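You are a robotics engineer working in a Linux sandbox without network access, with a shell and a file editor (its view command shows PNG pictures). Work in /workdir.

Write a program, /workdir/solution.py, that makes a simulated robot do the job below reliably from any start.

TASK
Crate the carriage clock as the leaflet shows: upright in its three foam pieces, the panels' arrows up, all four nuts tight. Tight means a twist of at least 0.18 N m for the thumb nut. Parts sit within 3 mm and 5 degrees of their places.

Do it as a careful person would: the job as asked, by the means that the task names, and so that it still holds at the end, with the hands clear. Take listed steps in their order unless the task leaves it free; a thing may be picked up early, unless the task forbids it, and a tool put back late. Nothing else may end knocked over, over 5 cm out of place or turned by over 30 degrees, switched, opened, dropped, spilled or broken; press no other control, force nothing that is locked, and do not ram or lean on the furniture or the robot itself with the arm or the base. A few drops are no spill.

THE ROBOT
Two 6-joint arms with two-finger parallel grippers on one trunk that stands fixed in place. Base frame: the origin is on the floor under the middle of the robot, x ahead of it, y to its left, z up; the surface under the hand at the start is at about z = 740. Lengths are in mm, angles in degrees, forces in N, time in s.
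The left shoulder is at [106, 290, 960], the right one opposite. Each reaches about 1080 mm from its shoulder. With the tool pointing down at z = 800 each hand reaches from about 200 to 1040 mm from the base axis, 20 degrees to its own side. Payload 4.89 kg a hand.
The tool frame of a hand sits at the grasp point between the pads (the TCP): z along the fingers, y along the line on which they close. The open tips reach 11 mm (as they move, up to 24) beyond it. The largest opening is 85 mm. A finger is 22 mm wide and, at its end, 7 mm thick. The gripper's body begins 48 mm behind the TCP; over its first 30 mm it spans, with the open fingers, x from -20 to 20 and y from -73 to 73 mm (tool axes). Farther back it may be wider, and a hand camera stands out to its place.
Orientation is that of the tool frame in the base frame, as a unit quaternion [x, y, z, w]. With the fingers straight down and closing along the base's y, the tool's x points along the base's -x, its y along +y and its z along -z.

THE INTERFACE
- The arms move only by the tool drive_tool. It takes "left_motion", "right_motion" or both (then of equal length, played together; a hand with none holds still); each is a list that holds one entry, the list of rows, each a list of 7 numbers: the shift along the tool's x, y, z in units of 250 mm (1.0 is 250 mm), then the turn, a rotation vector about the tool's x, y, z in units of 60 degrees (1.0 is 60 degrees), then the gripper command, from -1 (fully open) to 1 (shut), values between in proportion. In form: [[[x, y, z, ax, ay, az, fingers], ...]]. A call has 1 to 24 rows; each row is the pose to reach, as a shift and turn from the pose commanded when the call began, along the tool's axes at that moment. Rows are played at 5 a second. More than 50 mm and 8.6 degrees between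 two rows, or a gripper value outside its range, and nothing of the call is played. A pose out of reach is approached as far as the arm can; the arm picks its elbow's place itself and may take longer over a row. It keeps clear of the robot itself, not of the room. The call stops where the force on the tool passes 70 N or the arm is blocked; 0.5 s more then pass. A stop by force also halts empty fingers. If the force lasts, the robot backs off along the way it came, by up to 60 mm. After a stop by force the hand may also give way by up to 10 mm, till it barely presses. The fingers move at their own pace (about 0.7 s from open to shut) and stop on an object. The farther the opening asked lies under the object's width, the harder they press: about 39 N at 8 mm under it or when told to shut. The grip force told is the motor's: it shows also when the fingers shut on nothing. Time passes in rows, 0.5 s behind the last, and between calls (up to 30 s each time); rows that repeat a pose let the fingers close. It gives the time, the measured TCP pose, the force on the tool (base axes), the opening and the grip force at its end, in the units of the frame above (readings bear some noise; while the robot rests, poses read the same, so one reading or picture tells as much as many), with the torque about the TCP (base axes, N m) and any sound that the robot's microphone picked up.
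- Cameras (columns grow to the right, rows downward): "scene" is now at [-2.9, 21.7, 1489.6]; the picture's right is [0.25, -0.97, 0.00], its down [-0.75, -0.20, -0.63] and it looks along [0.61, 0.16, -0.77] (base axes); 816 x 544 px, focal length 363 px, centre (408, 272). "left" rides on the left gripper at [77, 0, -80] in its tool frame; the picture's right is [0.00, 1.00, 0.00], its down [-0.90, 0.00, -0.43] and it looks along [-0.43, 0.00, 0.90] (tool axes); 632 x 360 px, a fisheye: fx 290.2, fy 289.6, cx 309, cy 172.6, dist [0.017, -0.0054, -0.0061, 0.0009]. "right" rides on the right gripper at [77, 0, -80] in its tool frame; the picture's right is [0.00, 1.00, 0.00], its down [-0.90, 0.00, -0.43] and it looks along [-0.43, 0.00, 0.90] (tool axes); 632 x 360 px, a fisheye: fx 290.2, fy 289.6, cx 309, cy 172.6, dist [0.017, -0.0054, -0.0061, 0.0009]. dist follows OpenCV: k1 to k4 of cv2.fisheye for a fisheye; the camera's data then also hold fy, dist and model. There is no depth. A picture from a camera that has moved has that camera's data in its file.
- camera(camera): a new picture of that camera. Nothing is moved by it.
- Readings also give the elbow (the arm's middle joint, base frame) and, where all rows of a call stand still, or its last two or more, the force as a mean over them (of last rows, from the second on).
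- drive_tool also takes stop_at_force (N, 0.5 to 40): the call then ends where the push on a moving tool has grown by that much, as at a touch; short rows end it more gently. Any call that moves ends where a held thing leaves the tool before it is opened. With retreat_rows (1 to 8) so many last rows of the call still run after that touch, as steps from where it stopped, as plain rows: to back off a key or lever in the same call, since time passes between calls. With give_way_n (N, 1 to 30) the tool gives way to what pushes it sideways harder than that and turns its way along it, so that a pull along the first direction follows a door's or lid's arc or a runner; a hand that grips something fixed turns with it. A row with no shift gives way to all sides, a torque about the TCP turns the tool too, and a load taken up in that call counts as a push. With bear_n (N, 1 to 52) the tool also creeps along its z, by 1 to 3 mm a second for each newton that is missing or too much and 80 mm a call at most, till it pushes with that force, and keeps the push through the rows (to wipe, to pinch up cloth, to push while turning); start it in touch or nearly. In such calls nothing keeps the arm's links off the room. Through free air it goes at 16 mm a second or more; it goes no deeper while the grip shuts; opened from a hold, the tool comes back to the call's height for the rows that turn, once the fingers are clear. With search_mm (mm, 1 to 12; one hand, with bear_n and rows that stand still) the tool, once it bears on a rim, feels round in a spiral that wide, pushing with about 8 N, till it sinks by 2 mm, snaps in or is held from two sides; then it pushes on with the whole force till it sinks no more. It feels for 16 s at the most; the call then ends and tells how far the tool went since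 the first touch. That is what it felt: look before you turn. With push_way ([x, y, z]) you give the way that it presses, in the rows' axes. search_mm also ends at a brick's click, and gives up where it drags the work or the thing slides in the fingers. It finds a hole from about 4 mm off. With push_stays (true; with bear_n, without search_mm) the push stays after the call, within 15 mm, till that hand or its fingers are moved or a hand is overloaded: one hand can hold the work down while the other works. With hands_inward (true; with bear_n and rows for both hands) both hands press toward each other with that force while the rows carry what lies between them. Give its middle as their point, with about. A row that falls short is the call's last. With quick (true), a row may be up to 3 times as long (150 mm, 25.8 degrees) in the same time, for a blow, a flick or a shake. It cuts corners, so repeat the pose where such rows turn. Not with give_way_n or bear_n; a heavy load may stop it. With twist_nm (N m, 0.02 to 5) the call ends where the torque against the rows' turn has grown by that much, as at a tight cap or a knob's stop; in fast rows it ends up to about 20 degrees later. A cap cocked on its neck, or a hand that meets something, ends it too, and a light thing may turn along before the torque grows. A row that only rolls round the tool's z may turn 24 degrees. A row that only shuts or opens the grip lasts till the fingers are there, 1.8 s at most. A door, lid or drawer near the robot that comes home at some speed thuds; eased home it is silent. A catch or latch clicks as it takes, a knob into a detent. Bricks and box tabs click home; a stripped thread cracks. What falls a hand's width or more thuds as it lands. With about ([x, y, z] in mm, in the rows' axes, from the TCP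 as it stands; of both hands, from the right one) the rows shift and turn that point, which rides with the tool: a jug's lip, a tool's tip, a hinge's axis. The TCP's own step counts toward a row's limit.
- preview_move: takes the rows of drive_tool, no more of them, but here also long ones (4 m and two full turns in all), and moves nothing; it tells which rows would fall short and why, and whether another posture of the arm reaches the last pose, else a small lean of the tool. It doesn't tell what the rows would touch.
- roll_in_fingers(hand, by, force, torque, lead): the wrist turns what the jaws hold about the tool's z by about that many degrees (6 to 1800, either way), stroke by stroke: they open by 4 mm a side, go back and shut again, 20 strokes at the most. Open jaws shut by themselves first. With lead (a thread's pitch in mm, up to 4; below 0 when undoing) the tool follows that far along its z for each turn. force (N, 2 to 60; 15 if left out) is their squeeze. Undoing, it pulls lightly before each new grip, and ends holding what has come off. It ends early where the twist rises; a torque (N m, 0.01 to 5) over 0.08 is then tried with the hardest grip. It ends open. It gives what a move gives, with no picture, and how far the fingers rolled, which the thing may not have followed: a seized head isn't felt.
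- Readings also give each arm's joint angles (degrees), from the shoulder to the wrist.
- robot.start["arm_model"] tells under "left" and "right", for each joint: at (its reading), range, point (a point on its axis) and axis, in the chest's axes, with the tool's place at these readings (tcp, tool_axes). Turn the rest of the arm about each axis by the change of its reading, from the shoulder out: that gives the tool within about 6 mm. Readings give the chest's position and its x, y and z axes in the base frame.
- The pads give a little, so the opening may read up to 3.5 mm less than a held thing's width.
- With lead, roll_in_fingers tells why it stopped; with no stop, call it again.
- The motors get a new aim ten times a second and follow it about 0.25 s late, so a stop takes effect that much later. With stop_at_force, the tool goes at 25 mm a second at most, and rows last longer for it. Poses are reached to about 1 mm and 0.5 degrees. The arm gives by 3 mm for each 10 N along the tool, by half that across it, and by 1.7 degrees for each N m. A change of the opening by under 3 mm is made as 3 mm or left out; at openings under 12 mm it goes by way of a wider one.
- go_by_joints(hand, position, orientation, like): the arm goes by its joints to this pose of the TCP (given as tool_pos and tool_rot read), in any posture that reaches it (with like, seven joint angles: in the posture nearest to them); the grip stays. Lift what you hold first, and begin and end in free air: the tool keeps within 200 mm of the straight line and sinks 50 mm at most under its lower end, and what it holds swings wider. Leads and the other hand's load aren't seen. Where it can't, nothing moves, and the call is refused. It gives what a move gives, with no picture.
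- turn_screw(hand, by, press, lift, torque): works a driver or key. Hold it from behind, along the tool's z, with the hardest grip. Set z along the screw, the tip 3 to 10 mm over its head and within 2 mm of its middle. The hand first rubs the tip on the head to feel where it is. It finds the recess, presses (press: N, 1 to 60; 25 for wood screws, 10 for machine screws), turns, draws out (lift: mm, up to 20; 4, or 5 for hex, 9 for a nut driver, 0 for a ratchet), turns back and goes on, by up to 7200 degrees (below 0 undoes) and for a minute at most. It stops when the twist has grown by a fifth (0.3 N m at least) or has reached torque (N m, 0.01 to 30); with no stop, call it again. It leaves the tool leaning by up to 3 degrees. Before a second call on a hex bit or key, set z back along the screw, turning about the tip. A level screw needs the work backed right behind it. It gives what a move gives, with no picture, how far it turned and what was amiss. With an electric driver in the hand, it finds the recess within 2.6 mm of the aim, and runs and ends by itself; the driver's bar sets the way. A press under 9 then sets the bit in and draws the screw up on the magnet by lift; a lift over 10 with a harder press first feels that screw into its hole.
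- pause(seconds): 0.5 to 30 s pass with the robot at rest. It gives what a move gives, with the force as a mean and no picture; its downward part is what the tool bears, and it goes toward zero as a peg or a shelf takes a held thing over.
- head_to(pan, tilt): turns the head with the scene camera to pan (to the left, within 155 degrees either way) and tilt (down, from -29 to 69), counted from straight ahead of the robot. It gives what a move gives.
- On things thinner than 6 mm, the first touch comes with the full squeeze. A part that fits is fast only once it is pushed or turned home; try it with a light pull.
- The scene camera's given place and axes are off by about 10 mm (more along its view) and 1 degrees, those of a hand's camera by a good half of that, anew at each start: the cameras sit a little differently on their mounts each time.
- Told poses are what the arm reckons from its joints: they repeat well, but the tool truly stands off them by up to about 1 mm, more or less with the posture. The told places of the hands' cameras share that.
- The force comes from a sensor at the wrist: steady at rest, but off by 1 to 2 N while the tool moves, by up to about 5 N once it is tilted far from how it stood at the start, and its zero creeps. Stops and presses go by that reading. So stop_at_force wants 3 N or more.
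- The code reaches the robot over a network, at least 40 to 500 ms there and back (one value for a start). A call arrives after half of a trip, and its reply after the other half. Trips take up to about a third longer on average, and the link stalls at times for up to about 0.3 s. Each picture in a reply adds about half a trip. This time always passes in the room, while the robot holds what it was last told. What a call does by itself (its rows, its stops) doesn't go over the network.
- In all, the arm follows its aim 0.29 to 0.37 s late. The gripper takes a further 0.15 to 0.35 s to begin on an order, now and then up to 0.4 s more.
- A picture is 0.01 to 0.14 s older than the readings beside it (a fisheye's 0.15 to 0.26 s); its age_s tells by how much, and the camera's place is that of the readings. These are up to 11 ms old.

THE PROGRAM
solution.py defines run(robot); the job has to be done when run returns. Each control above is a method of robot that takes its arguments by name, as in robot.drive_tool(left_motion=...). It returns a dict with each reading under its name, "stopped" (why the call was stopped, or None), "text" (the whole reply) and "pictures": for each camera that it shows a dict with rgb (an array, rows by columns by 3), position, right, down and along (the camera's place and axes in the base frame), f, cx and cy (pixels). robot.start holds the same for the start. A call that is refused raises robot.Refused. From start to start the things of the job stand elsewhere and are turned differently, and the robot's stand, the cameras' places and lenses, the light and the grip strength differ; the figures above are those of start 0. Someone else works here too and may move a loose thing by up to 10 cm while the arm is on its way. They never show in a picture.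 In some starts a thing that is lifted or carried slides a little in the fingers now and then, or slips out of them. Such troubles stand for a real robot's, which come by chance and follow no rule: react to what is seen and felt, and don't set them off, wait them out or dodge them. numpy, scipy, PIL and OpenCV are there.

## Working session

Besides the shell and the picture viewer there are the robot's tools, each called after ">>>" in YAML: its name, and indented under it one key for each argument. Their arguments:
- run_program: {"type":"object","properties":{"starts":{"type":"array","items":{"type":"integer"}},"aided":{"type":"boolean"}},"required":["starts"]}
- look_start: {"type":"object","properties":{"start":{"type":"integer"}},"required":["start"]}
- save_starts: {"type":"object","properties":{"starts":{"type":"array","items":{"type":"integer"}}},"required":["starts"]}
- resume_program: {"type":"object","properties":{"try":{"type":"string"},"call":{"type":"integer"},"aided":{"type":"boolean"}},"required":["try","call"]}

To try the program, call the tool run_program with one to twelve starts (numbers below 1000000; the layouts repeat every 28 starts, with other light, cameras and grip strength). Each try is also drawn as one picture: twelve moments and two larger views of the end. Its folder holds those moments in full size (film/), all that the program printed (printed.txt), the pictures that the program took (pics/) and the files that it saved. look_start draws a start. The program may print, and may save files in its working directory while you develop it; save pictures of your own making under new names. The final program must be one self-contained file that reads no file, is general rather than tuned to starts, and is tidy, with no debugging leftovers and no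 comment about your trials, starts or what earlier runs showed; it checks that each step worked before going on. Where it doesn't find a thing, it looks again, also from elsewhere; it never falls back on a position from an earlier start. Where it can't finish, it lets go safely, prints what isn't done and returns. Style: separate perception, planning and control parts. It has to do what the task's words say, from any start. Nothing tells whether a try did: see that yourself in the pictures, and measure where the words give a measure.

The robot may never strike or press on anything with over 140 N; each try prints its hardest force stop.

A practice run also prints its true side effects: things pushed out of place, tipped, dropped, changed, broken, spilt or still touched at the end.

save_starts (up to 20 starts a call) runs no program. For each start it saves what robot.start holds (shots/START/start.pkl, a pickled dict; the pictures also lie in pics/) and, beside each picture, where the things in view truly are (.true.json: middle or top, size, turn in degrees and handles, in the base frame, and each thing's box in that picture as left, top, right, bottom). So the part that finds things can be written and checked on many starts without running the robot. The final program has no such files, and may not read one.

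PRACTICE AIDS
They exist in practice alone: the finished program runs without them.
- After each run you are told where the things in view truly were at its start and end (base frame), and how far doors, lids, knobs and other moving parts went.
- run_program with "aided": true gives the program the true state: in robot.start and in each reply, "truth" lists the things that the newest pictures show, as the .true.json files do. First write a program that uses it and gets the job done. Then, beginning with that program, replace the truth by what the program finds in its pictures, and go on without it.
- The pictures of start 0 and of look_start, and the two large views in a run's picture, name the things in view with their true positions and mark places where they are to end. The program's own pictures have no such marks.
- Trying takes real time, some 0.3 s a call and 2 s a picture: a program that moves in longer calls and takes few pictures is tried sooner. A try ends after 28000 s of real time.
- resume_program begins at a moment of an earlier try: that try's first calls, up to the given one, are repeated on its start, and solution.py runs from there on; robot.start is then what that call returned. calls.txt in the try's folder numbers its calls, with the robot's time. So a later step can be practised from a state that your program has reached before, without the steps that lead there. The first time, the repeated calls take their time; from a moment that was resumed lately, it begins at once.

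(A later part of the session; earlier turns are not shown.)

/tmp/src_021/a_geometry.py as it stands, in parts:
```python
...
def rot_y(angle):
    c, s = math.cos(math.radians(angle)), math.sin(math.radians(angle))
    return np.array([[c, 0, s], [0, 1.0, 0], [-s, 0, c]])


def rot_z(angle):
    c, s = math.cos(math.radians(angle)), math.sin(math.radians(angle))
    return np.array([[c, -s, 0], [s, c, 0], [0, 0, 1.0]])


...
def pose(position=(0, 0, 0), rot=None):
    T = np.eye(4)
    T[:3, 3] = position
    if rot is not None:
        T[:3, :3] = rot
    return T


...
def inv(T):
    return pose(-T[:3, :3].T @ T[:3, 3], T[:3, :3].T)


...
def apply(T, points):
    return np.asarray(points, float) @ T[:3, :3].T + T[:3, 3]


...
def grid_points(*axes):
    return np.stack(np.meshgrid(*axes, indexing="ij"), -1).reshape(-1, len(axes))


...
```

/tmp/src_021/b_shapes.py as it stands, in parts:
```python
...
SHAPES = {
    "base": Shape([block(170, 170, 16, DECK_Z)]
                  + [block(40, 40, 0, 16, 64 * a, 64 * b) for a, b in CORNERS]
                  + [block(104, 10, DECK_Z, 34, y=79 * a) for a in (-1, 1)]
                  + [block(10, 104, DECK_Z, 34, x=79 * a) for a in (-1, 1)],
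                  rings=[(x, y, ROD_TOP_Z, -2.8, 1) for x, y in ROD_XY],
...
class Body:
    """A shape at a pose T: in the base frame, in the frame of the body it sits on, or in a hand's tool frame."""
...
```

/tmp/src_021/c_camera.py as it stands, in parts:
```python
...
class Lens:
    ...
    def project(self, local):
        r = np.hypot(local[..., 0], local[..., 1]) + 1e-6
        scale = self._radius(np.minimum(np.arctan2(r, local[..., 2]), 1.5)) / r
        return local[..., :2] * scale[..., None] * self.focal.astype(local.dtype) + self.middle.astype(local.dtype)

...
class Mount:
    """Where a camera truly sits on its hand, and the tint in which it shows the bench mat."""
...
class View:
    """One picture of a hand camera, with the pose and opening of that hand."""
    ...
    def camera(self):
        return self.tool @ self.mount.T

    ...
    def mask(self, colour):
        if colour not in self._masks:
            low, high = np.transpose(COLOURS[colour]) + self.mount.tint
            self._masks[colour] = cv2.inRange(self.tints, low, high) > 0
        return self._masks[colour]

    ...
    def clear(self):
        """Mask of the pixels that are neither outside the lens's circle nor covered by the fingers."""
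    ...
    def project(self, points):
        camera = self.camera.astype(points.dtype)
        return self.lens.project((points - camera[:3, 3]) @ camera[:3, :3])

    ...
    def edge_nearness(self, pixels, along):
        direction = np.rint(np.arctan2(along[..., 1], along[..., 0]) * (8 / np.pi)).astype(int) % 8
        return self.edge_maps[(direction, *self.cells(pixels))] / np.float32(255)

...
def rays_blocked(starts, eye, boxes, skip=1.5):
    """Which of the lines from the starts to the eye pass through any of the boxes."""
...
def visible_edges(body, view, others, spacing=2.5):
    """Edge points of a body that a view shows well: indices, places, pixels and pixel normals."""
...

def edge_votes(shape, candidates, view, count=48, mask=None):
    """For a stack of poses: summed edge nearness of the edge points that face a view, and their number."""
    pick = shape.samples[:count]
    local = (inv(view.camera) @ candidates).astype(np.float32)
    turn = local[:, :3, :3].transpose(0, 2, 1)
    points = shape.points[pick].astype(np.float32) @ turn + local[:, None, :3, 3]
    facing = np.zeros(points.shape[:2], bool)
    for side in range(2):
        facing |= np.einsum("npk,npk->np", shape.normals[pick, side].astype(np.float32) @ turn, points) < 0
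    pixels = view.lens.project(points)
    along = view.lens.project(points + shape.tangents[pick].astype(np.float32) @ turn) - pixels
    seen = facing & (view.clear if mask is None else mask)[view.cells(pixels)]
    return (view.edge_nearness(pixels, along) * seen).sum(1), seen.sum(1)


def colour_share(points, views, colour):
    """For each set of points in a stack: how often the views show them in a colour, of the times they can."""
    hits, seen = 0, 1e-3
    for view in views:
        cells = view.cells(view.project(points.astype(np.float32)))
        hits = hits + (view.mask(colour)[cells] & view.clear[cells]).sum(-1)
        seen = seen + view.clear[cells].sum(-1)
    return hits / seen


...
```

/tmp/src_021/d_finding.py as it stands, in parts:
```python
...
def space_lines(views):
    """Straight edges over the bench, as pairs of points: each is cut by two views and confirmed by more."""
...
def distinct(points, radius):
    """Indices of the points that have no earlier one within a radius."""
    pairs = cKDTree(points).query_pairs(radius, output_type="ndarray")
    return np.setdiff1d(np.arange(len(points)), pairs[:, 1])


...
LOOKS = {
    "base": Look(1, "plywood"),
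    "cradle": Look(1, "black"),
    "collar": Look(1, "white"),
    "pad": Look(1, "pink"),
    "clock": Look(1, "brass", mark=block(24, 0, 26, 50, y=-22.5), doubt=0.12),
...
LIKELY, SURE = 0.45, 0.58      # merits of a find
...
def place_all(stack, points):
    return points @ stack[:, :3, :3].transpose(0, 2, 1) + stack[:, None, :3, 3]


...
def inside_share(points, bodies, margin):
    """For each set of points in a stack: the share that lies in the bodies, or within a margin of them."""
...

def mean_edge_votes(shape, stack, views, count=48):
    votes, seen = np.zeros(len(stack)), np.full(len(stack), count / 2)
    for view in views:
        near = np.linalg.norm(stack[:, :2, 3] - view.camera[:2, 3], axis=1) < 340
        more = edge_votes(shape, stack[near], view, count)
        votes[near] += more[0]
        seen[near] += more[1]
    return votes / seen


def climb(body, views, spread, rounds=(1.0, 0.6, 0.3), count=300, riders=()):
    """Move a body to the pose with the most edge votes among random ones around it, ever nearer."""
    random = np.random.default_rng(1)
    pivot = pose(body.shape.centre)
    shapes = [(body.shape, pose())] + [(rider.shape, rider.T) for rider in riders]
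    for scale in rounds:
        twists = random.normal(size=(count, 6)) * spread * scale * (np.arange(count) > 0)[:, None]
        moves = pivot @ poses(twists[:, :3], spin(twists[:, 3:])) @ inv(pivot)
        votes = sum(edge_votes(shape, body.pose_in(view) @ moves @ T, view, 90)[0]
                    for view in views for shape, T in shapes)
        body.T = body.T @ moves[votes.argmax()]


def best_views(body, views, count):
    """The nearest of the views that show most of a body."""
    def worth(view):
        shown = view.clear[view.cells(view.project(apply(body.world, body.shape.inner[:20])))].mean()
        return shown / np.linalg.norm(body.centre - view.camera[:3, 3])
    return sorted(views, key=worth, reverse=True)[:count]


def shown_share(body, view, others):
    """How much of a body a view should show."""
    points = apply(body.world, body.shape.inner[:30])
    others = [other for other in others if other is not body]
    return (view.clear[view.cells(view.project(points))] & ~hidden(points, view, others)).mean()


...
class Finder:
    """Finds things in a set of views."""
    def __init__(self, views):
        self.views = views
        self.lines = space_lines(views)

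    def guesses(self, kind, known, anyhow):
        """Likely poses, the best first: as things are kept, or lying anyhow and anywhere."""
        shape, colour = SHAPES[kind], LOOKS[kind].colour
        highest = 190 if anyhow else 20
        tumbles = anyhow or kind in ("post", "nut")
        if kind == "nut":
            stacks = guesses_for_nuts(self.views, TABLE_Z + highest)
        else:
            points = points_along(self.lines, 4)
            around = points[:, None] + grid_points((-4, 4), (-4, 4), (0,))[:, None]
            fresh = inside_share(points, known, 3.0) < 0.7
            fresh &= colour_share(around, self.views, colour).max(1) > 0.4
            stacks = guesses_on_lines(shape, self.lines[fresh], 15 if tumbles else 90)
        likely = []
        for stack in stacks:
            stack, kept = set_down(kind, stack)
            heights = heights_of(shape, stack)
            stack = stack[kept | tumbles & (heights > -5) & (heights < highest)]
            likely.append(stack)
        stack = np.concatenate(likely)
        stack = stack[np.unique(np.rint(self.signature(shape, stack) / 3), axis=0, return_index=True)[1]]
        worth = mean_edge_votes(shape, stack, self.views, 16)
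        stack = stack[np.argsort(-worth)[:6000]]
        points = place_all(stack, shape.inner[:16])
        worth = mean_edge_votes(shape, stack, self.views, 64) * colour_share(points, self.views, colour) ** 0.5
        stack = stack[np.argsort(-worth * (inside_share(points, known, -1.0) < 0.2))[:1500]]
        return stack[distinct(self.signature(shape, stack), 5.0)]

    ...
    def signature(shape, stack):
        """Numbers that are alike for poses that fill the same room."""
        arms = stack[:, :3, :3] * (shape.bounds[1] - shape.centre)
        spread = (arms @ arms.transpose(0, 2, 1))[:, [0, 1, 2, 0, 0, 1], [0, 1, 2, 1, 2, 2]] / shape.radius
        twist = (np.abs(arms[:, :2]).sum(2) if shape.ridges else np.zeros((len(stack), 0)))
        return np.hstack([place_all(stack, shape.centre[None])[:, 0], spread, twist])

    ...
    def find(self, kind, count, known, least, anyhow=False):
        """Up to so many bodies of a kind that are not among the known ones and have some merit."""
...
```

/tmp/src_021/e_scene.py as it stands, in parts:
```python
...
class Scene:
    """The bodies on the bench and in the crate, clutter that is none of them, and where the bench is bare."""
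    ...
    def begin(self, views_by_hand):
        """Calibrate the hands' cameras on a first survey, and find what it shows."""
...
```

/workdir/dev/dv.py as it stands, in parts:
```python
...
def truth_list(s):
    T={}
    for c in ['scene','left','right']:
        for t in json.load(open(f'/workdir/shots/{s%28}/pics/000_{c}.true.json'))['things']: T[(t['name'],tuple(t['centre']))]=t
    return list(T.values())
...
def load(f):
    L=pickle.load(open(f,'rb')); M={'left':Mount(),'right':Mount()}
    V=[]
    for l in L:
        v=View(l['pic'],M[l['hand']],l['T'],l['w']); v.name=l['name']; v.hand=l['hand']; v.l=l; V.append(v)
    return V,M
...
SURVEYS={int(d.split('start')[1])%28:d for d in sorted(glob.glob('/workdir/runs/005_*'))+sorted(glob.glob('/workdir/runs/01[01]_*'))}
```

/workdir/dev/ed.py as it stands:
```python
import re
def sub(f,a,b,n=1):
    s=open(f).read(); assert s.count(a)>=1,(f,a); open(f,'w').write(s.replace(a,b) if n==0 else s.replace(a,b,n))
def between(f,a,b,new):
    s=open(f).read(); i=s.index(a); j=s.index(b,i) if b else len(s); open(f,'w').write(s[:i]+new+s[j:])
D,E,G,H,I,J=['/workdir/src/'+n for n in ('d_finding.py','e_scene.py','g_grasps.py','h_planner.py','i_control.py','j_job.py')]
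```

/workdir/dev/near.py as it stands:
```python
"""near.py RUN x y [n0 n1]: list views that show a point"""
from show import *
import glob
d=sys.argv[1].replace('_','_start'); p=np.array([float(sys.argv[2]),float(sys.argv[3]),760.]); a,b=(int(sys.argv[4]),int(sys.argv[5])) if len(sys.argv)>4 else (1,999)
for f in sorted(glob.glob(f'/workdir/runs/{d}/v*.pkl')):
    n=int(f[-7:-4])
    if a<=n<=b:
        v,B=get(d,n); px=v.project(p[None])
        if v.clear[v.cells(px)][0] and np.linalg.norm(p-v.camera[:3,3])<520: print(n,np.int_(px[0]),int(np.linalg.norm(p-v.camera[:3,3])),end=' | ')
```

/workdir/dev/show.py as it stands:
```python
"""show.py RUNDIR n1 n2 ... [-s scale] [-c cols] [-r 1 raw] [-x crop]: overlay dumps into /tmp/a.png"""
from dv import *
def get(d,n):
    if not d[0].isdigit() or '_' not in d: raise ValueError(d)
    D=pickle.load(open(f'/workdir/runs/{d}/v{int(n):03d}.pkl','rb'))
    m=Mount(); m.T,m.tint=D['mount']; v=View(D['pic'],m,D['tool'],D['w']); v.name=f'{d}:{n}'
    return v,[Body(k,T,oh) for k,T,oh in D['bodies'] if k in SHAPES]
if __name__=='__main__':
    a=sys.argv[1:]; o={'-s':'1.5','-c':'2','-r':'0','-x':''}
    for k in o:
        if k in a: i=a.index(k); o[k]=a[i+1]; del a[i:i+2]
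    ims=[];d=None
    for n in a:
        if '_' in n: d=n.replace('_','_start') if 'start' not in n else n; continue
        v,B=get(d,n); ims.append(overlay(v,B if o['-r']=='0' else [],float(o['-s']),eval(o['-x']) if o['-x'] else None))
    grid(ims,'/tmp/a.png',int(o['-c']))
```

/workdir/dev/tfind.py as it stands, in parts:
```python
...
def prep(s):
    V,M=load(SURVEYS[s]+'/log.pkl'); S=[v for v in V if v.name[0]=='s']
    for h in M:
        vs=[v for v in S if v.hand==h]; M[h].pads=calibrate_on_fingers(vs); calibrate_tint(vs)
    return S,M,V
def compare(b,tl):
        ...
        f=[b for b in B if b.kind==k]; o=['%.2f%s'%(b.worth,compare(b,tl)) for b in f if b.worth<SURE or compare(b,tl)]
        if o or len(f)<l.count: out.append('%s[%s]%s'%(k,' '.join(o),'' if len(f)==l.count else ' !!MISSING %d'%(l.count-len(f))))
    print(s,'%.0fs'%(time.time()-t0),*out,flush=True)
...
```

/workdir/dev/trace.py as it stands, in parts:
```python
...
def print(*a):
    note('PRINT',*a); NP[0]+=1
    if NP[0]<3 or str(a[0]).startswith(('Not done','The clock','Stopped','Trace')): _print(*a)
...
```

```bash
cd /workdir && W=170 dev/lg 022 83 "===== 13" | sed 's/ c\[[^]]*\]//' | head -64
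```

```text
===== 13 bar call 310 t 721.1 real 2221
== plan bar left slot [536   6 746] tilt 0 lean 0 heading 86 open 42 42 cost 8.02
   #311 drive l  13 t 725.9 [537.0 7.1 884.8] F[0.0 0.6 0.6] w 42.5 0.0   e[0.6 0.3 0.9] a0.2
   #312 drive l saf=5 1 t 727.5 [535.5 6.7 862.0] F[-0.1 0.9 0.6] w 42.5 0.1   e[-0.9 -0.1 -0.0] a0.2
  view 112 l
  track bar [0.86] [-0.22 -1.34 -0.42  0.   -0.01 -0.05]
   #314 drive l saf=4.0 2 t 730.6 [536.9 6.7 808.8] F[0.4 0.9 1.0] w 42.5 0.1   e[-0.8 0.2 0.2] a0.2
  view 113 l
  track bar [0.87] [ 0.22 -0.01  0.19 -0.   -0.01  0.01]
   #316 drive l saf=4.0 8 t 733.8 [538.4 6.5 766.6] F[-0.2 0.2 0.7] w 42.5 0.0   e[0.6 -0.2 -0.2] a0.4
  short [ 0.19 -0.65  0.2  -0.17 -0.31 -0.1 ]
   #317 drive l  2 t 735.5 [538.3 6.6 766.5] F[-0.4 0.2 0.8] w 24.1 22.2   e[-0.1 0.1 -0.1] a0.0
   #318 drive l saf=4.0 7 t 740.8 [537.6 7.2 884.3] F[0.1 0.6 0.2] w 0.0 16.5 r5 (left hand): the held thing left the tool {'heard': 'thud'} 
  view 114 l
  load bar [0.08 0.11 0.12 0.07 0.07 0.07 0.1  0.07] [-0.38  0.09  6.08 -0.07 -0.08  0.28]
   #320 drive l  2 t 743.2 [537.6 7.2 884.3] F[0.3 0.7 -0.1] w 42.5 0.1   e[0.0 0.0 0.0] a0.0
SETBACK fetch the bar left the fingers
PRINT bar: the bar left the fingers
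   #321 drive l  19 t 747.8 [523.9 7.3 1010.1] F[0.2 0.8 0.2] w 42.5 0.1   e[0.2 0.1 0.1] a0.4
  view 115 l
   #323 drive l  14 t 751.6 [523.4 56.0 1000.1] F[0.3 0.1 0.6] w 42.5 0.1   e[-0.3 -0.4 0.1] a0.6
  view 116 l
   #325 drive l  9 t 754.3 [468.3 65.5 1019.7] F[0.3 0.2 0.4] w 42.5 0.0   e[-0.4 0.4 -0.3] a0.3
  view 117 l
   #327 drive l  9 t 757.1 [498.1 7.7 970.3] F[0.0 0.5 0.2] w 42.5 0.1   e[0.5 0.5 0.3] a0.3
  view 118 l
   #329 drive l  9 t 759.9 [468.5 -50.5 1020.4] F[0.2 0.1 0.2] w 42.5 0.1   e[-0.2 0.2 0.4] a0.4
  view 119 l
   #331 drive l  9 t 762.7 [523.9 -42.3 999.6] F[-0.4 0.1 0.6] w 42.5 0.1   e[0.2 -0.3 -0.4] a0.4
  view 120 l
FOUND lacking {} low []
== plan bar left slot [521   0 745] tilt 0 lean 0 heading -77 open 32 42 cost 7.87
   #333 drive l  12 t 768.9 [522.5 -20.3 938.9] F[0.2 0.5 1.2] w 32.6 0.1   e[-0.3 -0.3 -0.6] a0.3
   #334 drive l  12 t 772.0 [522.0 0.9 884.0] F[0.3 0.4 1.0] w 32.6 0.0   e[0.2 0.3 -0.1] a0.4
   #335 drive l saf=5 1 t 773.7 [521.5 0.7 861.4] F[0.3 0.3 0.6] w 32.6 0.0   e[-0.3 0.1 0.5] a0.4
  view 121 l
  track bar [0.82] [ 0.85 -0.57  0.59 -0.01  0.01  0.14]
   #337 drive l saf=4.0 2 t 776.8 [522.2 1.6 808.8] F[0.0 0.1 0.9] w 32.6 0.0   e[0.1 -0.0 0.3] a0.4
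  view 122 l
  track bar [0.83] [-0.05 -0.08  0.26 -0.    0.01 -0.05]
   #339 drive l saf=4.0 7 t 779.8 [522.5 1.4 766.7] F[0.0 0.3 0.8] w 32.6 0.0   e[0.3 -0.2 -0.1] a0.3
  short [-0.23  0.23  0.1  -0.14 -0.17 -0.2 ]
   #340 drive l  2 t 781.3 [522.5 1.4 766.8] F[0.0 0.5 0.9] w 24.1 22.0   e[0.0 0.0 0.1] a0.0
   #341 drive l saf=4.0 7 t 789.6 [522.3 2.2 955.0] F[0.1 0.6 -0.2] w 24.1 21.8   e[-0.2 0.8 0.1] a0.0
  view 123 l
  load bar [0.75 0.81 0.79 0.75] [-0.15 -0.02 -0.52  0.01 -0.09  0.17]
   #343 drive l  13 t 793.4 [523.5 101.2 957.7] F[0.0 0.0 0.2] w 24.1 21.6   e[0.5 -0.2 -0.6] a0.3
   #344 drive l  13 t 796.7 [524.3 193.7 962.0] F[-0.1 0.3 -0.1] w 24.1 21.9   e[0.6 0.3 0.7] a0.3
   #345 drive l  5 t 798.5 [591.1 192.9 960.3] F[-0.6 0.1 -0.1] w 24.1 21.7   e[-0.5 -0.5 -1.0] a0.2
  view 124 l
  load bar [0.86 0.85 0.83 0.79] [ 0.15 -0.02 -0.    0.    0.   -0.  ]
  crate [0.64] 344 [ 0.17  0.03  1.77 -0.16 -0.04 -0.19]
  off 1.51 [  1.03   0.24 -10.21]
   #347 drive l saf=5 2 t 800.2 [592.2 193.2 950.2] F[-0.3 0.5 0.5] w 24.1 21.9   e[0.1 0.1 0.1] a0.2
  view 125 l
  load bar [0.85 0.84 0.83 0.79] [ 0.04  0.01 -0.   -0.    0.   -0.  ]
  crate [0.65] 326 [-0.05 -0.23  1.88 -0.15 -0.04  0.05]
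  off 0.54 [-0.31  0.11  0.01]
   #349 drive l saf=4.0 13 t 805.1 [592.3 193.2 909.0] F[-0.3 0.2 1.2] w 24.1 21.6 r13 (left hand): TOUCH  
  height -0.21
   #350 drive l  2 t 806.6 [592.3 193.2 909.0] F[-0.1 0.6 0.9] w 42.2 0.1   e[0.0 0.0 0.0] a0.0
   #351 drive l  11 t 809.6 [592.3 193.5 968.7] F[-0.9 0.9 0.4] w 42.2 0.0   e[0.0 0.3 -0.3] a0.0
  view 126 l
  crate [0.71] 590 [ 0.17  0.26  1.33 -0.16 -0.01 -0.03]
```

```bash
cd /workdir && sed -n 1,40p dev/dv.py; sed -n 80,90p dev/dv.py
```

```text
import sys,pickle,json,time,glob
sys.path.insert(0,'/workdir/src'); sys.path.insert(0,'/workdir/dev')
from c_camera import *
np.set_printoptions(suppress=True,precision=2,linewidth=170)
KIND={'crate base':'base','foam cradle':'cradle','foam collar':'collar','foam pad':'pad','carriage clock':'clock','corner post':'post','side panel':'panel','crate top':'top','clamp bar':'bar'}
def truth_list(s):
    T={}
    for c in ['scene','left','right']:
        for t in json.load(open(f'/workdir/shots/{s%28}/pics/000_{c}.true.json'))['things']: T[(t['name'],tuple(t['centre']))]=t
    return list(T.values())
def truth_bodies(tl,tilted=False):
    B=[]
    for t in tl:
        k=KIND[t['name']]
        if t['tilt'] and not tilted: continue
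        c=t['centre']; B.append(Body(k,flat_pose(c[0],c[1],c[2] if k=='post' else t['foot_top_z'][0],t['yaw'])))
    return B
def load(f):
    L=pickle.load(open(f,'rb')); M={'left':Mount(),'right':Mount()}
    V=[]
    for l in L:
        v=View(l['pic'],M[l['hand']],l['T'],l['w']); v.name=l['name']; v.hand=l['hand']; v.l=l; V.append(v)
    return V,M
def overlay(v,bodies,sc=2,crop=None,others=()):
    im=cv2.resize(v.rgb[:,:,::-1].copy(),None,fx=sc,fy=sc,interpolation=cv2.INTER_CUBIC)
    for b in bodies:
        if b.only_in not in (None,v): continue
        m=match_edges(b,v,list(bodies)+list(others),2)
        if m is None: continue
        for p,a in zip(v.project(m.points),m.agreement()):
            q=((p+.5)*sc-.5)*16
            cv2.circle(im,(int(q[0]),int(q[1])),14,(0,255,0) if a>.4 else (255,0,255),-1,cv2.LINE_AA,4)
    if crop is not None: x0,y0,x1,y1=[int(c*sc) for c in crop]; im=im[y0:y1,x0:x1].copy()
    cv2.putText(im,str(getattr(v,'name','')),(5,20),0,.6,(0,255,255),2)
    return im
def grid(ims,out,cols=2):
    h=max(i.shape[0] for i in ims);w=max(i.shape[1] for i in ims)
    o=[cv2.copyMakeBorder(i,0,h-i.shape[0],0,w-i.shape[1],0) for i in ims]
    while len(o)%cols: o.append(o[0]*0)
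    cv2.imwrite(out,np.vstack([np.hstack(o[i:i+cols]) for i in range(0,len(o),cols)]))
    A=np.vstack(A);y=np.concatenate(y);W=np.concatenate(W)
    P=1/np.concatenate([np.tile([30,30,.05,.01,.01,20],nb),MOUNT_SPREAD,[1,3,3,1]])**2
    H=A.T*W@A+np.diag(P); x=np.linalg.solve(H,A.T*W@y)
    print('lens f%,cx,cy,k1%',x[-4:],'sd',np.sqrt(np.diag(np.linalg.inv(H)))[-4:],'mount',x[-10:-4],'rms',np.sqrt((W*y*y).sum()/W.sum()),np.sqrt((W*(y-A@x)**2).sum()/W.sum()))
SURVEYS={int(d.split('start')[1])%28:d for d in sorted(glob.glob('/workdir/runs/005_*'))+sorted(glob.glob('/workdir/runs/01[01]_*'))}
```

```bash
cd /workdir && cat > dev/sets.py <<'EOF'
"""survey sets from traced runs"""
from show import *
import d_finding, e_scene
from e_scene import *
e_scene.note=lambda *a:None
def hands_of(d): return {int(l.split()[1]):{'l':'left','r':'right'}[l.split()[2]] for l in open(f'/workdir/runs/{d}/log.txt') if l.startswith('  view')}
def state(d,n='00'): return pickle.load(open(f'/workdir/runs/{d}/state_{n}.pkl','rb'))
def views_of(d,a,b,st=None):
    M={h:Mount() for h in ('left','right')}
    if st:
        for h,(T,t) in st['mounts'].items(): M[h].T,M[h].tint=T,t
    hands=hands_of(d); V=[]
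    for n in range(a,b+1):
        D=pickle.load(open(f'/workdir/runs/{d}/v{n:03d}.pkl','rb')); v=View(D['pic'],M[hands[n]],D['tool'],D['w']); v.name=n; v.hand=hands[n]; V.append(v)
    return V
RUNS=sorted(d.split('/')[-1] for d in glob.glob('/workdir/runs/0[12]*') if glob.glob(d+'/state_00.pkl'))
EOF
cat > dev/trank.py <<'EOF'
"""trank.py part: rank of the true guess when one body is left out, and the best phantom's merit"""
from sets import *
extra={'022_start79':[Body('post',pose((392.8,77.55,755.8),rot_z(-86)@rot_y(90)))]}
for d in RUNS[int(sys.argv[1])::2]:
    st=state(d); V=views_of(d,1,24,st); F=Finder(V); B=[Body(k,T) for k,T,_ in st['bodies']]+extra.get(d,[]); out=[]; t0=time.time()
    for kind in ('post','panel','clock','bar'):
        r=[]
        for b in [b for b in B if b.kind==kind]:
            G=F.guesses(kind,[o for o in B if o is not b],False)
            dist=np.linalg.norm(F.signature(b.shape,G)-F.signature(b.shape,b.T[None]),axis=1); k=np.flatnonzero(dist<14)
            r.append(str(k[0]) if len(k) else '-')
        out.append(kind+' '+','.join(r))
    print(d[-2:],*out,'%.0fs'%(time.time()-t0),flush=True)
EOF
(dev/py dev/trank.py 0 > /tmp/r0.txt 2>&1 & dev/py dev/trank.py 1 > /tmp/r1.txt 2>&1; wait); sort /tmp/r0.txt /tmp/r1.txt
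```

```text
56 post 0,0,0,0 panel 0,0,0,0 clock 0 bar 0,0 12s
57 post 0,0,0,0 panel 0,0,0,0 clock 0 bar 0,0 12s
58 post 0,0,0,0 panel 0,0,0,0 clock 0 bar 0,0 11s
59 post 0,0,0,0 panel 0,0,0,0 clock 0 bar 0,0 12s
60 post 0,0,0,0 panel 0,0,0,0 clock 0 bar 0,0 10s
61 post 0,0,0,0 panel 0,0,0,0 clock 0 bar 0,0 11s
63 post 0,0,0,0 panel 0,0,0,0 clock 0 bar 0,0 10s
64 post 0,0,0,0 panel 0,0,0,0 clock 0 bar 0,0 8s
65 post 0,0,0,0 panel 0,0,0,0 clock 0 bar 0,0 11s
66 post 0,0,0,7 panel 0,0,0,0 clock 0 bar 0,0 11s
69 post 0,0,0,0 panel 0,0,0,0 clock 0 bar 0,0 10s
70 post 0,0,0,14 panel 0,0,0,0 clock 0 bar 0,0 8s
74 post 0,0,0,254 panel 0,0,0,0 clock 0 bar 0,0 9s
79 post 0,0,0,41 panel 0,0,0,0 clock 0 bar 0,0 11s
82 post 0,0,0,0 panel 0,0,0,0 clock 0 bar 0,0 9s
83 post 0,0,0,0 panel 0,0,0,0 clock 0 bar 0,0 12s
86 post 0,0,0,8 panel 0,0,0,0 clock 0 bar 0,0 8s
```

```bash
cd /workdir && cat > /tmp/e2.py <<'EOF'
from ed import *
C='/workdir/src/c_camera.py'
between(C,'def edge_votes(','def colour_share(','''@lru_cache(maxsize=64)
def sight_table(shape):
    """For each sample of a shape's edges, and each way from it to a cell of a cube: does the shape leave it free?"""
    pick = shape.samples[:400]
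    probes = np.repeat(shape.points[pick] + 0.4 * shape.normals[pick].sum(1), 9 ** 3, axis=0)
    ways = np.tile(grid_points(*[np.arange(-4, 5)] * 3), (len(pick), 1))
    return ~rays_blocked(probes, probes + 100 * ways, shape.screens).reshape(len(pick), 9, 9, 9)


def edge_votes(shape, candidates, view, count=48, mask=None):
    """For a stack of poses: summed edge nearness of the edge points that a view would show, and their number."""
    pick = shape.samples[:count]
    local = (inv(view.camera) @ candidates).astype(np.float32)
    turn = local[:, :3, :3].transpose(0, 2, 1)
    points = shape.points[pick].astype(np.float32) @ turn + local[:, None, :3, 3]
    sights = -points @ local[:, :3, :3]
    cells = np.rint(4 * sights / np.abs(sights).max(-1, keepdims=True)).astype(int) + 4
    seen = sight_table(shape)[(np.arange(len(pick)), *np.moveaxis(cells, -1, 0))]
    seen &= np.maximum(*[np.einsum("npk,pk->np", sights, shape.normals[pick, side]) for side in range(2)]) > 0
    pixels = view.lens.project(points)
    along = view.lens.project(points + shape.tangents[pick].astype(np.float32) @ turn) - pixels
    seen &= (view.clear if mask is None else mask)[view.cells(pixels)]
    return (view.edge_nearness(pixels, along) * seen).sum(1), seen.sum(1)


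''')
EOF
dev/py /tmp/e2.py; (dev/py dev/trank.py 0 > /tmp/r0.txt 2>&1 & dev/py dev/trank.py 1 > /tmp/r1.txt 2>&1; wait); sort /tmp/r0.txt /tmp/r1.txt
```

```text
56 post 0,0,0,0 panel 0,0,0,0 clock 0 bar 0,0 13s
57 post 0,0,0,0 panel 0,0,0,0 clock 0 bar 0,0 12s
58 post 0,0,0,0 panel 0,0,0,0 clock 0 bar 0,0 12s
59 post 0,0,0,0 panel 0,0,0,0 clock 0 bar 0,0 13s
60 post 0,0,0,0 panel 0,0,0,0 clock 0 bar 0,0 16s
61 post 0,0,0,0 panel 0,0,0,0 clock 0 bar 0,0 17s
63 post 0,0,0,0 panel 0,0,0,0 clock 0 bar 0,0 13s
64 post 0,0,0,0 panel 0,0,0,0 clock 0 bar 0,0 14s
65 post 0,0,0,0 panel 0,0,0,0 clock 0 bar 0,0 11s
66 post 0,0,0,0 panel 0,0,0,0 clock 0 bar 0,0 11s
69 post 0,0,0,0 panel 0,0,0,0 clock 0 bar 0,0 12s
70 post 0,0,0,1 panel 0,0,0,0 clock 0 bar 0,0 10s
74 post 0,0,0,82 panel 0,0,0,0 clock 0 bar 0,0 16s
79 post 0,0,0,0 panel 0,0,0,0 clock 0 bar 0,0 17s
82 post 0,0,0,0 panel 0,0,0,0 clock 0 bar 0,0 15s
83 post 0,0,0,0 panel 0,0,0,0 clock 0 bar 0,0 21s
86 post 0,0,0,0 panel 0,0,0,0 clock 0 bar 0,0 10s
```

```bash
cd /workdir && dev/py dev/near.py 022_74 831 -145 1 48; echo; dev/py dev/tmiss.py 022_74 post 1 24 831 -145 795 | tail -32
```

```text
8 [190 149] 441 | 10 [326 137] 401 | 12 [325 279] 467 | 23 [109 142] 516 | 24 [462 140] 465 | 30 [405 265] 459 | 32 [299 167] 410 | 34 [402  53] 389 | 36 [509 170] 443 | 38 [564 243] 516 | 45 [ 69 123] 476 | 46 [589  73] 519 | 47 [168   7] 424 | 
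 [ 814 -160  824  818 -161  741]
 [ 812 -158  797  819 -162  736]
 [ 816 -161  846  817 -162  742]
 [ 817 -160  813  817 -161  740]
 [ 818 -161  794  821 -163  735]
 [ 816  -99  818  798 -100  797]
 [ 815 -150  772  817 -151  818]
 [ 818 -161  850  836 -162  851]
 [ 814 -160  849  815 -161  823]
 [ 825 -130  757  826 -129  801]
 [ 808 -164  799  816 -160  751]
 [ 794 -153  778  793 -138  781]
 [ 793 -152  780  796 -136  775]
 [ 837 -162  849  816 -163  847]
 [ 845 -160  847  844 -161  756]
 [ 821 -161  846  818 -161  789]]
1 [ 35 300] [ 0.12 -0.02  5.28] False
2 [216 348] [ 0.48 -0.67  4.38] True
8 [176 162] [0.1  0.01 5.48] False
9 [ 20 159] [ 0.24 -0.27  4.84] False
10 [331 149] [ 0.42 -0.62  4.65] True
11 [ 37 261] [ 0.2  -0.17  5.01] False
12 [328 299] [ 0.47 -0.69  4.41] True
18 [426 345] [ 0.51 -0.71  4.34] True
21 [110 280] [0.11 0.01 5.35] False
23 [ 89 154] [ 0.16 -0.09  5.02] False
24 [484 151] [ 0.51 -0.64  4.64] True
823 [ 82 262 284 445 458 508 555 676 754 795]
82 0.432520623414257 0.5388350087261293 [ 831.21 -146.14  795.76]
262 0.43225872334487425 0.5385087331255413 [ 831.2  -146.14  795.76]
284 0.4325228326028435 0.5388377609374387 [ 831.21 -146.14  795.75]
445 0.22097122831464175 0.31299924575391613 [ 829.73 -142.85  801.87]
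```

```bash
cd /workdir && dev/py dev/show.py 022_74 8 10 23 24 32 34 -s 1.1 -c 2 -r 1
```

```text
(no output)
```

View /tmp/a.png

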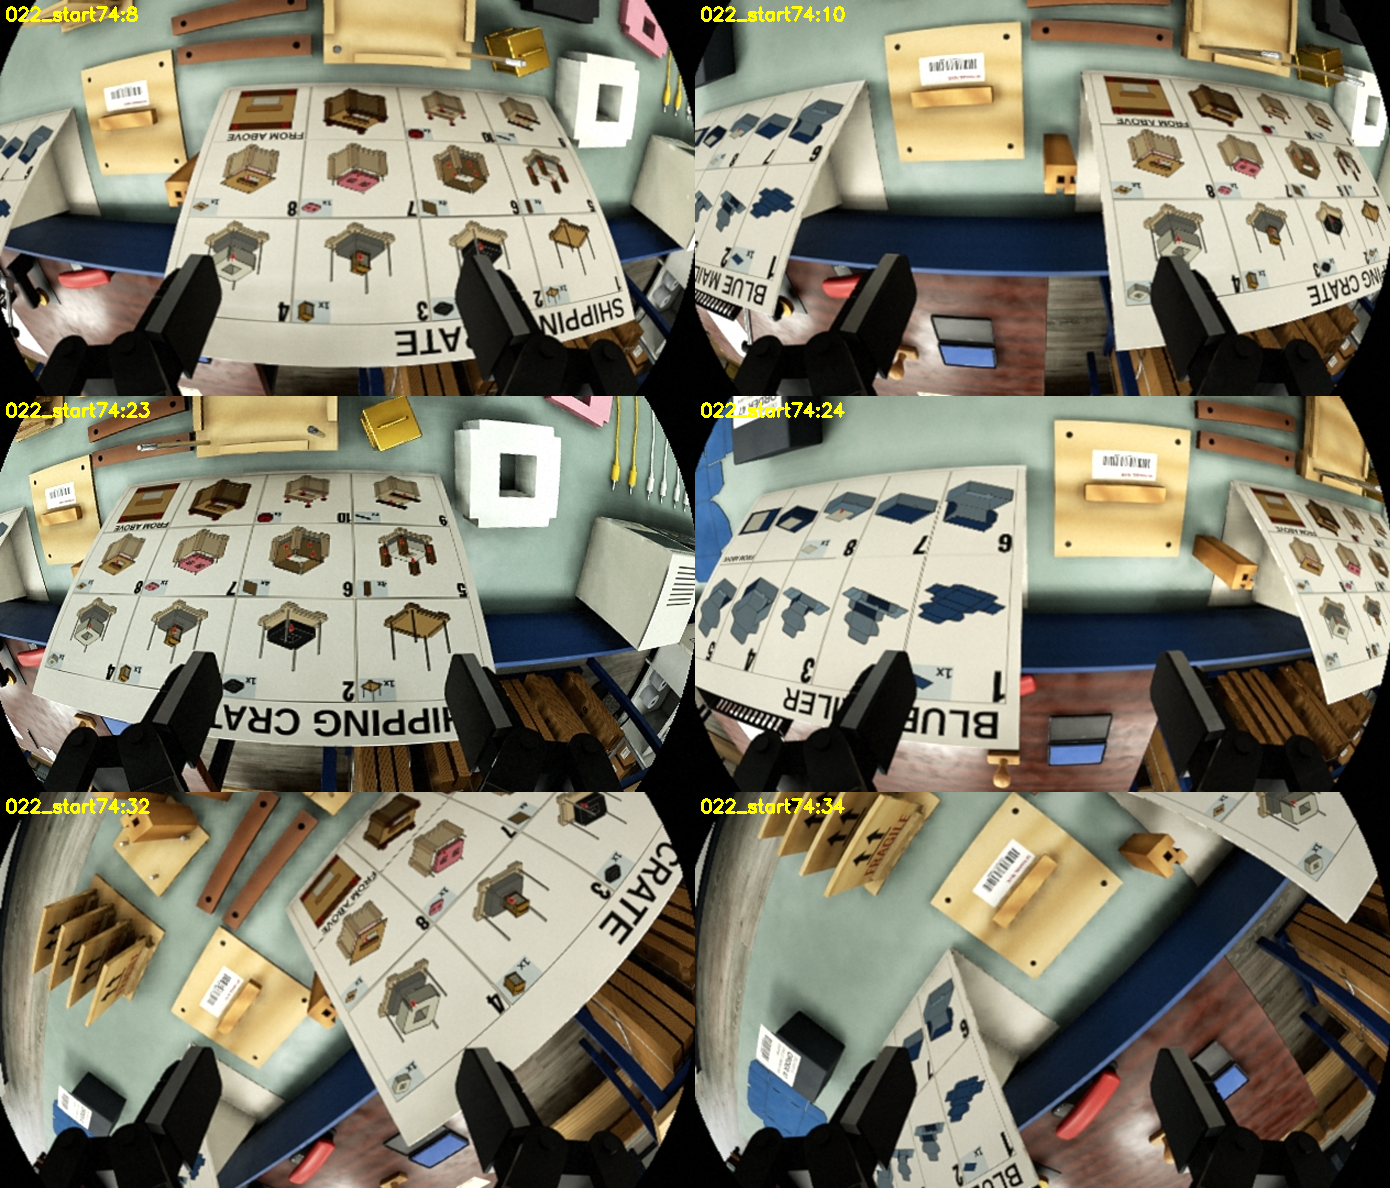

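```bash
cd /workdir && cat > /tmp/e3.py <<'EOF'
from ed import *
between(D,'def mean_edge_votes(','def climb(','')
between(D,'def best_views(','def shown_share(','''def best_views(body, views, count):
    """The nearest of the views that show most of a body; where its colour is missing, something may hide it."""
    def worth(view):
        cells = view.cells(view.project(apply(body.world, body.shape.inner[:20])))
        shown = view.clear[cells] * (0.6 + 0.4 * view.mask(LOOKS[body.kind].colour)[cells])
        return shown.mean() / np.linalg.norm(body.centre - view.camera[:3, 3])
    return sorted(views, key=worth, reverse=True)[:count]


''')
sub(D,'''        self.lines = space_lines(views)

''','''        self.lines = space_lines(views)
        self._edges = {}

    def unexplained(self, view, known):
        """Mask of the pixels that a view shows, and on which no edge of a known body lies."""
        taken = np.zeros(view.clear.shape, np.uint8)
        for body in known:
            if (body, view) not in self._edges:
                self._edges[body, view] = view.cells(visible_edges(body, view, ())[2])
            taken[self._edges[body, view]] = 1
        return view.clear & (cv2.dilate(taken, np.ones((5, 5))) == 0)

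    def promise(self, kind, stack, known, count):
        """For each pose: how many of its edges the views show, above all those views that show its colour."""
        shape, votes, seen = SHAPES[kind], np.zeros(len(stack)), np.full(len(stack), count / 2)
        points = place_all(stack, shape.inner[:count // 4])
        for view in self.views:
            near = np.linalg.norm(stack[:, :2, 3] - view.camera[:2, 3], axis=1) < 340
            weight = colour_share(points[near], [view], LOOKS[kind].colour)
            more = edge_votes(shape, stack[near], view, count, self.unexplained(view, known))
            votes[near] += more[0] * weight
            seen[near] += more[1] * (0.3 + 0.7 * weight)
        return votes / seen

''')
between(D,'        worth = mean_edge_votes(shape, stack, self.views, 16)','        return stack[distinct(','''        stack = stack[np.argsort(-self.promise(kind, stack, known, 24))[:6000]]
        free = inside_share(place_all(stack, shape.inner[:16]), known, -1.0) < 0.2
        stack = stack[np.argsort(-self.promise(kind, stack, known, 96) * free)[:1500]]
''')
EOF
cp src/d_finding.py /tmp/d_before.py; dev/py /tmp/e3.py; (dev/py dev/trank.py 0 > /tmp/r0.txt 2>&1 & dev/py dev/trank.py 1 > /tmp/r1.txt 2>&1; wait); sort /tmp/r0.txt /tmp/r1.txt
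```

```text
56 post 0,0,0,0 panel 0,0,0,0 clock 0 bar 0,0 20s
57 post 0,0,0,0 panel 0,0,0,0 clock 0 bar 0,0 19s
58 post 0,0,0,0 panel 0,0,0,0 clock 0 bar 0,0 17s
59 post 0,0,0,0 panel 0,0,0,0 clock 0 bar 0,0 16s
60 post 0,0,0,0 panel 0,0,0,0 clock 0 bar 0,0 21s
61 post 0,0,0,0 panel 0,0,0,0 clock 0 bar 0,0 20s
63 post 0,0,0,0 panel 0,0,0,0 clock 0 bar 0,0 14s
64 post 0,0,0,0 panel 0,0,0,0 clock 0 bar 0,0 15s
65 post 0,0,0,0 panel 0,0,0,0 clock 0 bar 0,0 18s
66 post 0,0,0,0 panel 0,0,0,0 clock 0 bar 0,0 19s
69 post 0,0,0,0 panel 0,0,0,0 clock 0 bar 0,0 15s
70 post 0,0,0,0 panel 0,0,0,0 clock 0 bar 0,0 12s
74 post 0,0,0,0 panel 0,0,0,0 clock 0 bar 0,0 17s
79 post 0,0,0,0 panel 0,0,0,0 clock 0 bar 0,0 17s
82 post 0,0,0,0 panel 0,0,0,0 clock 0 bar 0,0 15s
83 post 0,0,0,0 panel 0,0,0,0 clock 0 bar 0,0 19s
86 post 0,0,0,0 panel 0,0,0,0 clock 0 bar 0,0 14s
```

```bash
cd /workdir && cat > dev/tall.py <<'EOF'
"""tall.py part [names]: Scene.begin on every stored survey, against the truth; phantom merits"""
from sets import *
from tfind import compare
names=sys.argv[2:] or (RUNS+[str(s) for s in sorted(SURVEYS) if '005' not in SURVEYS[s]])[int(sys.argv[1])::2]
for d in names:
    t0=time.time()
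    if '_' in d: V=views_of(d,1,24); s=int(d.split('start')[1])
    else: s=int(d); V=[v for v in load(SURVEYS[s]+'/log.pkl')[0] if v.name[0]=='s']
    sc=Scene(); keep=[]; fi=Finder.__init__
    def init(self,views): fi(self,views); keep.append(self)
    Finder.__init__=init; sc.begin([[v for v in V if v.hand==h] for h in ('left','right')]); Finder.__init__=fi; t1=time.time()-t0
    tl=truth_list(s); out=[]
    for k,l in LOOKS.items():
        f=[b for b in sc.bodies if b.kind==k]; o=['%.2f%s'%(b.worth,compare(b,tl)) for b in f if b.worth<SURE or compare(b,tl)]
        if o or len(f)<l.count: out.append('%s[%s]%s'%(k,' '.join(o),'' if len(f)==l.count else ' !!MISSING %d'%(l.count-len(f))))
    ph=[]
    for k in ('post','panel','bar'):
        f=keep[0].find(k,1,sc.bodies,0.4,anyhow=k!='post')
        if f: ph.append('%s %.2f %s'%(k,f[0].worth,np.int_(f[0].centre)))
    print(d[-2:],'%.0fs'%t1,*out,'| phantoms',*ph,flush=True)
EOF
nohup dev/py dev/tall.py 0 > /tmp/a0.txt 2>&1 &
cd /workdir; nohup dev/py dev/tall.py 1 > /tmp/a1.txt 2>&1 &
cd /workdir; sleep 5; grep -A22 "===== 1 clock" runs/022_start74/log.txt | grep -c . ; for f in runs/022_start74 runs/022_start83; do awk '/===== 1 clock/,/===== 2/' $f/log.txt | grep -v "^   #" | cut -c1-150; done
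```

```text
23
===== 1 clock call 93 t 158.1 real 459
== plan clock left slot [680 234 776] tilt 0 lean 0 heading -67 open 68 68 cost 4.88
  view 56 l
  track clock [0.72] [ 0.8   0.52  0.03  0.01 -0.02  1.44]
  view 57 l
  track clock [0.71] [-0.15  0.14  0.44  0.01 -0.02 -0.55]
  short [ 0.32 -0.02 -0.2   0.25 -0.05  0.11]
  view 58 l
  load clock [0.52 0.61 0.55 0.52] [ 0.77 -0.02 -1.05 -0.24 -0.88  0.08]
  view 59 l
  load clock [0.64 0.6  0.54 0.5 ] [-0.24  0.    0.    0.    0.   -0.  ]
  crate [np.float64(0.8)] 781 [ 0.19  0.6  -0.12  0.06  0.02 -0.07]
  off 0.61 [   0.15   -0.11 -123.21]
  view 60 l
  load clock [0.57 0.51 0.45 0.41] [-0.03 -0.09  0.    0.    0.   -0.  ]
  crate [np.float64(0.76)] 703 [-0.27 -0.    0.53  0.03  0.01  0.11]
  off 1.1 [0.81 0.34 0.54]
  height -0.04
  view 61 l
  crate [np.float64(0.77)] 1006 [-0.37 -0.23 -0.35  0.01  0.1  -0.03]
  track clock [0.67] [ 1.52 -3.56 -1.59 -3.43 -1.72 -0.2 ]
  seated clock 0.5 True [-0.62  0.6  -0.   -0.   -0.    0.19]
  view 62 l
  view 63 l
  view 64 l
  view 65 l
  view 66 l
  view 67 l
  crate [np.float64(0.71)] 6235 [ 0.77 -0.11 -0.52  0.17 -0.06 -0.24]
  track clock [0.6, 0.48, 0.46] [-4.1  -0.49 -0.19 -0.43  3.8   0.26]
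  seated clock 0.57 False [ 0.68  0.78 -0.    0.    0.   -0.48]
===== 2 collar call 126 t 224.5 real 653
===== 1 clock call 56 t 113.3 real 338
== plan clock left slot [582 333 777] tilt 0 lean 0 heading -88 open 68 68 cost 4.18
  view 32 l
  track clock [0.7] [ 0.65 -0.9  -0.59 -0.06  0.03  0.  ]
  view 33 l
  track clock [0.66] [-0.4  -0.25 -0.31 -0.01 -0.   -0.6 ]
  short [-0.65 -0.25  0.42 -0.16 -0.01 -0.26]
  view 34 l
  load clock [0.48 0.49 0.45 0.39 0.37 0.2  0.33 0.34] [-0.51 -0.   -0.25 -0.35  0.23 -0.24]
  view 35 l
  load clock [0.54 0.51 0.52 0.41] [-0.16 -0.01 -0.    0.    0.   -0.  ]
  crate [np.float64(0.72)] 827 [ 0.23  0.52  0.11  0.01 -0.04 -0.02]
  off 1.11 [   0.44   -0.4  -122.8 ]
  view 36 l
  load clock [0.42 0.38 0.43 0.28 0.26 0.35 0.32 0.19] [ 0.46 -0.16  0.2   0.33 -0.79  0.13]
  crate [np.float64(0.7)] 729 [-0.17 -0.04  0.64  0.04 -0.14  0.06]
  off 2.06 [-1.12  0.7   0.13]
  height -0.63
  view 37 l
  crate [np.float64(0.71)] 1019 [ 0.13  0.11 -0.29 -0.   -0.14 -0.03]
  track clock [0.66] [ 1.22  0.05 -1.73  0.05 -1.48 -0.07]
  seated clock 0.52 False [-0.45  0.51 -0.   -0.   -0.   -0.19]
===== 2 collar call 75 t 158.9 real 471
```

```bash
cd /workdir && dev/py dev/show.py 022_83 32 33 35 36 37 022_74 60 61 62 64 -s 1.0 -c 3
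```

```text
(no output)
```

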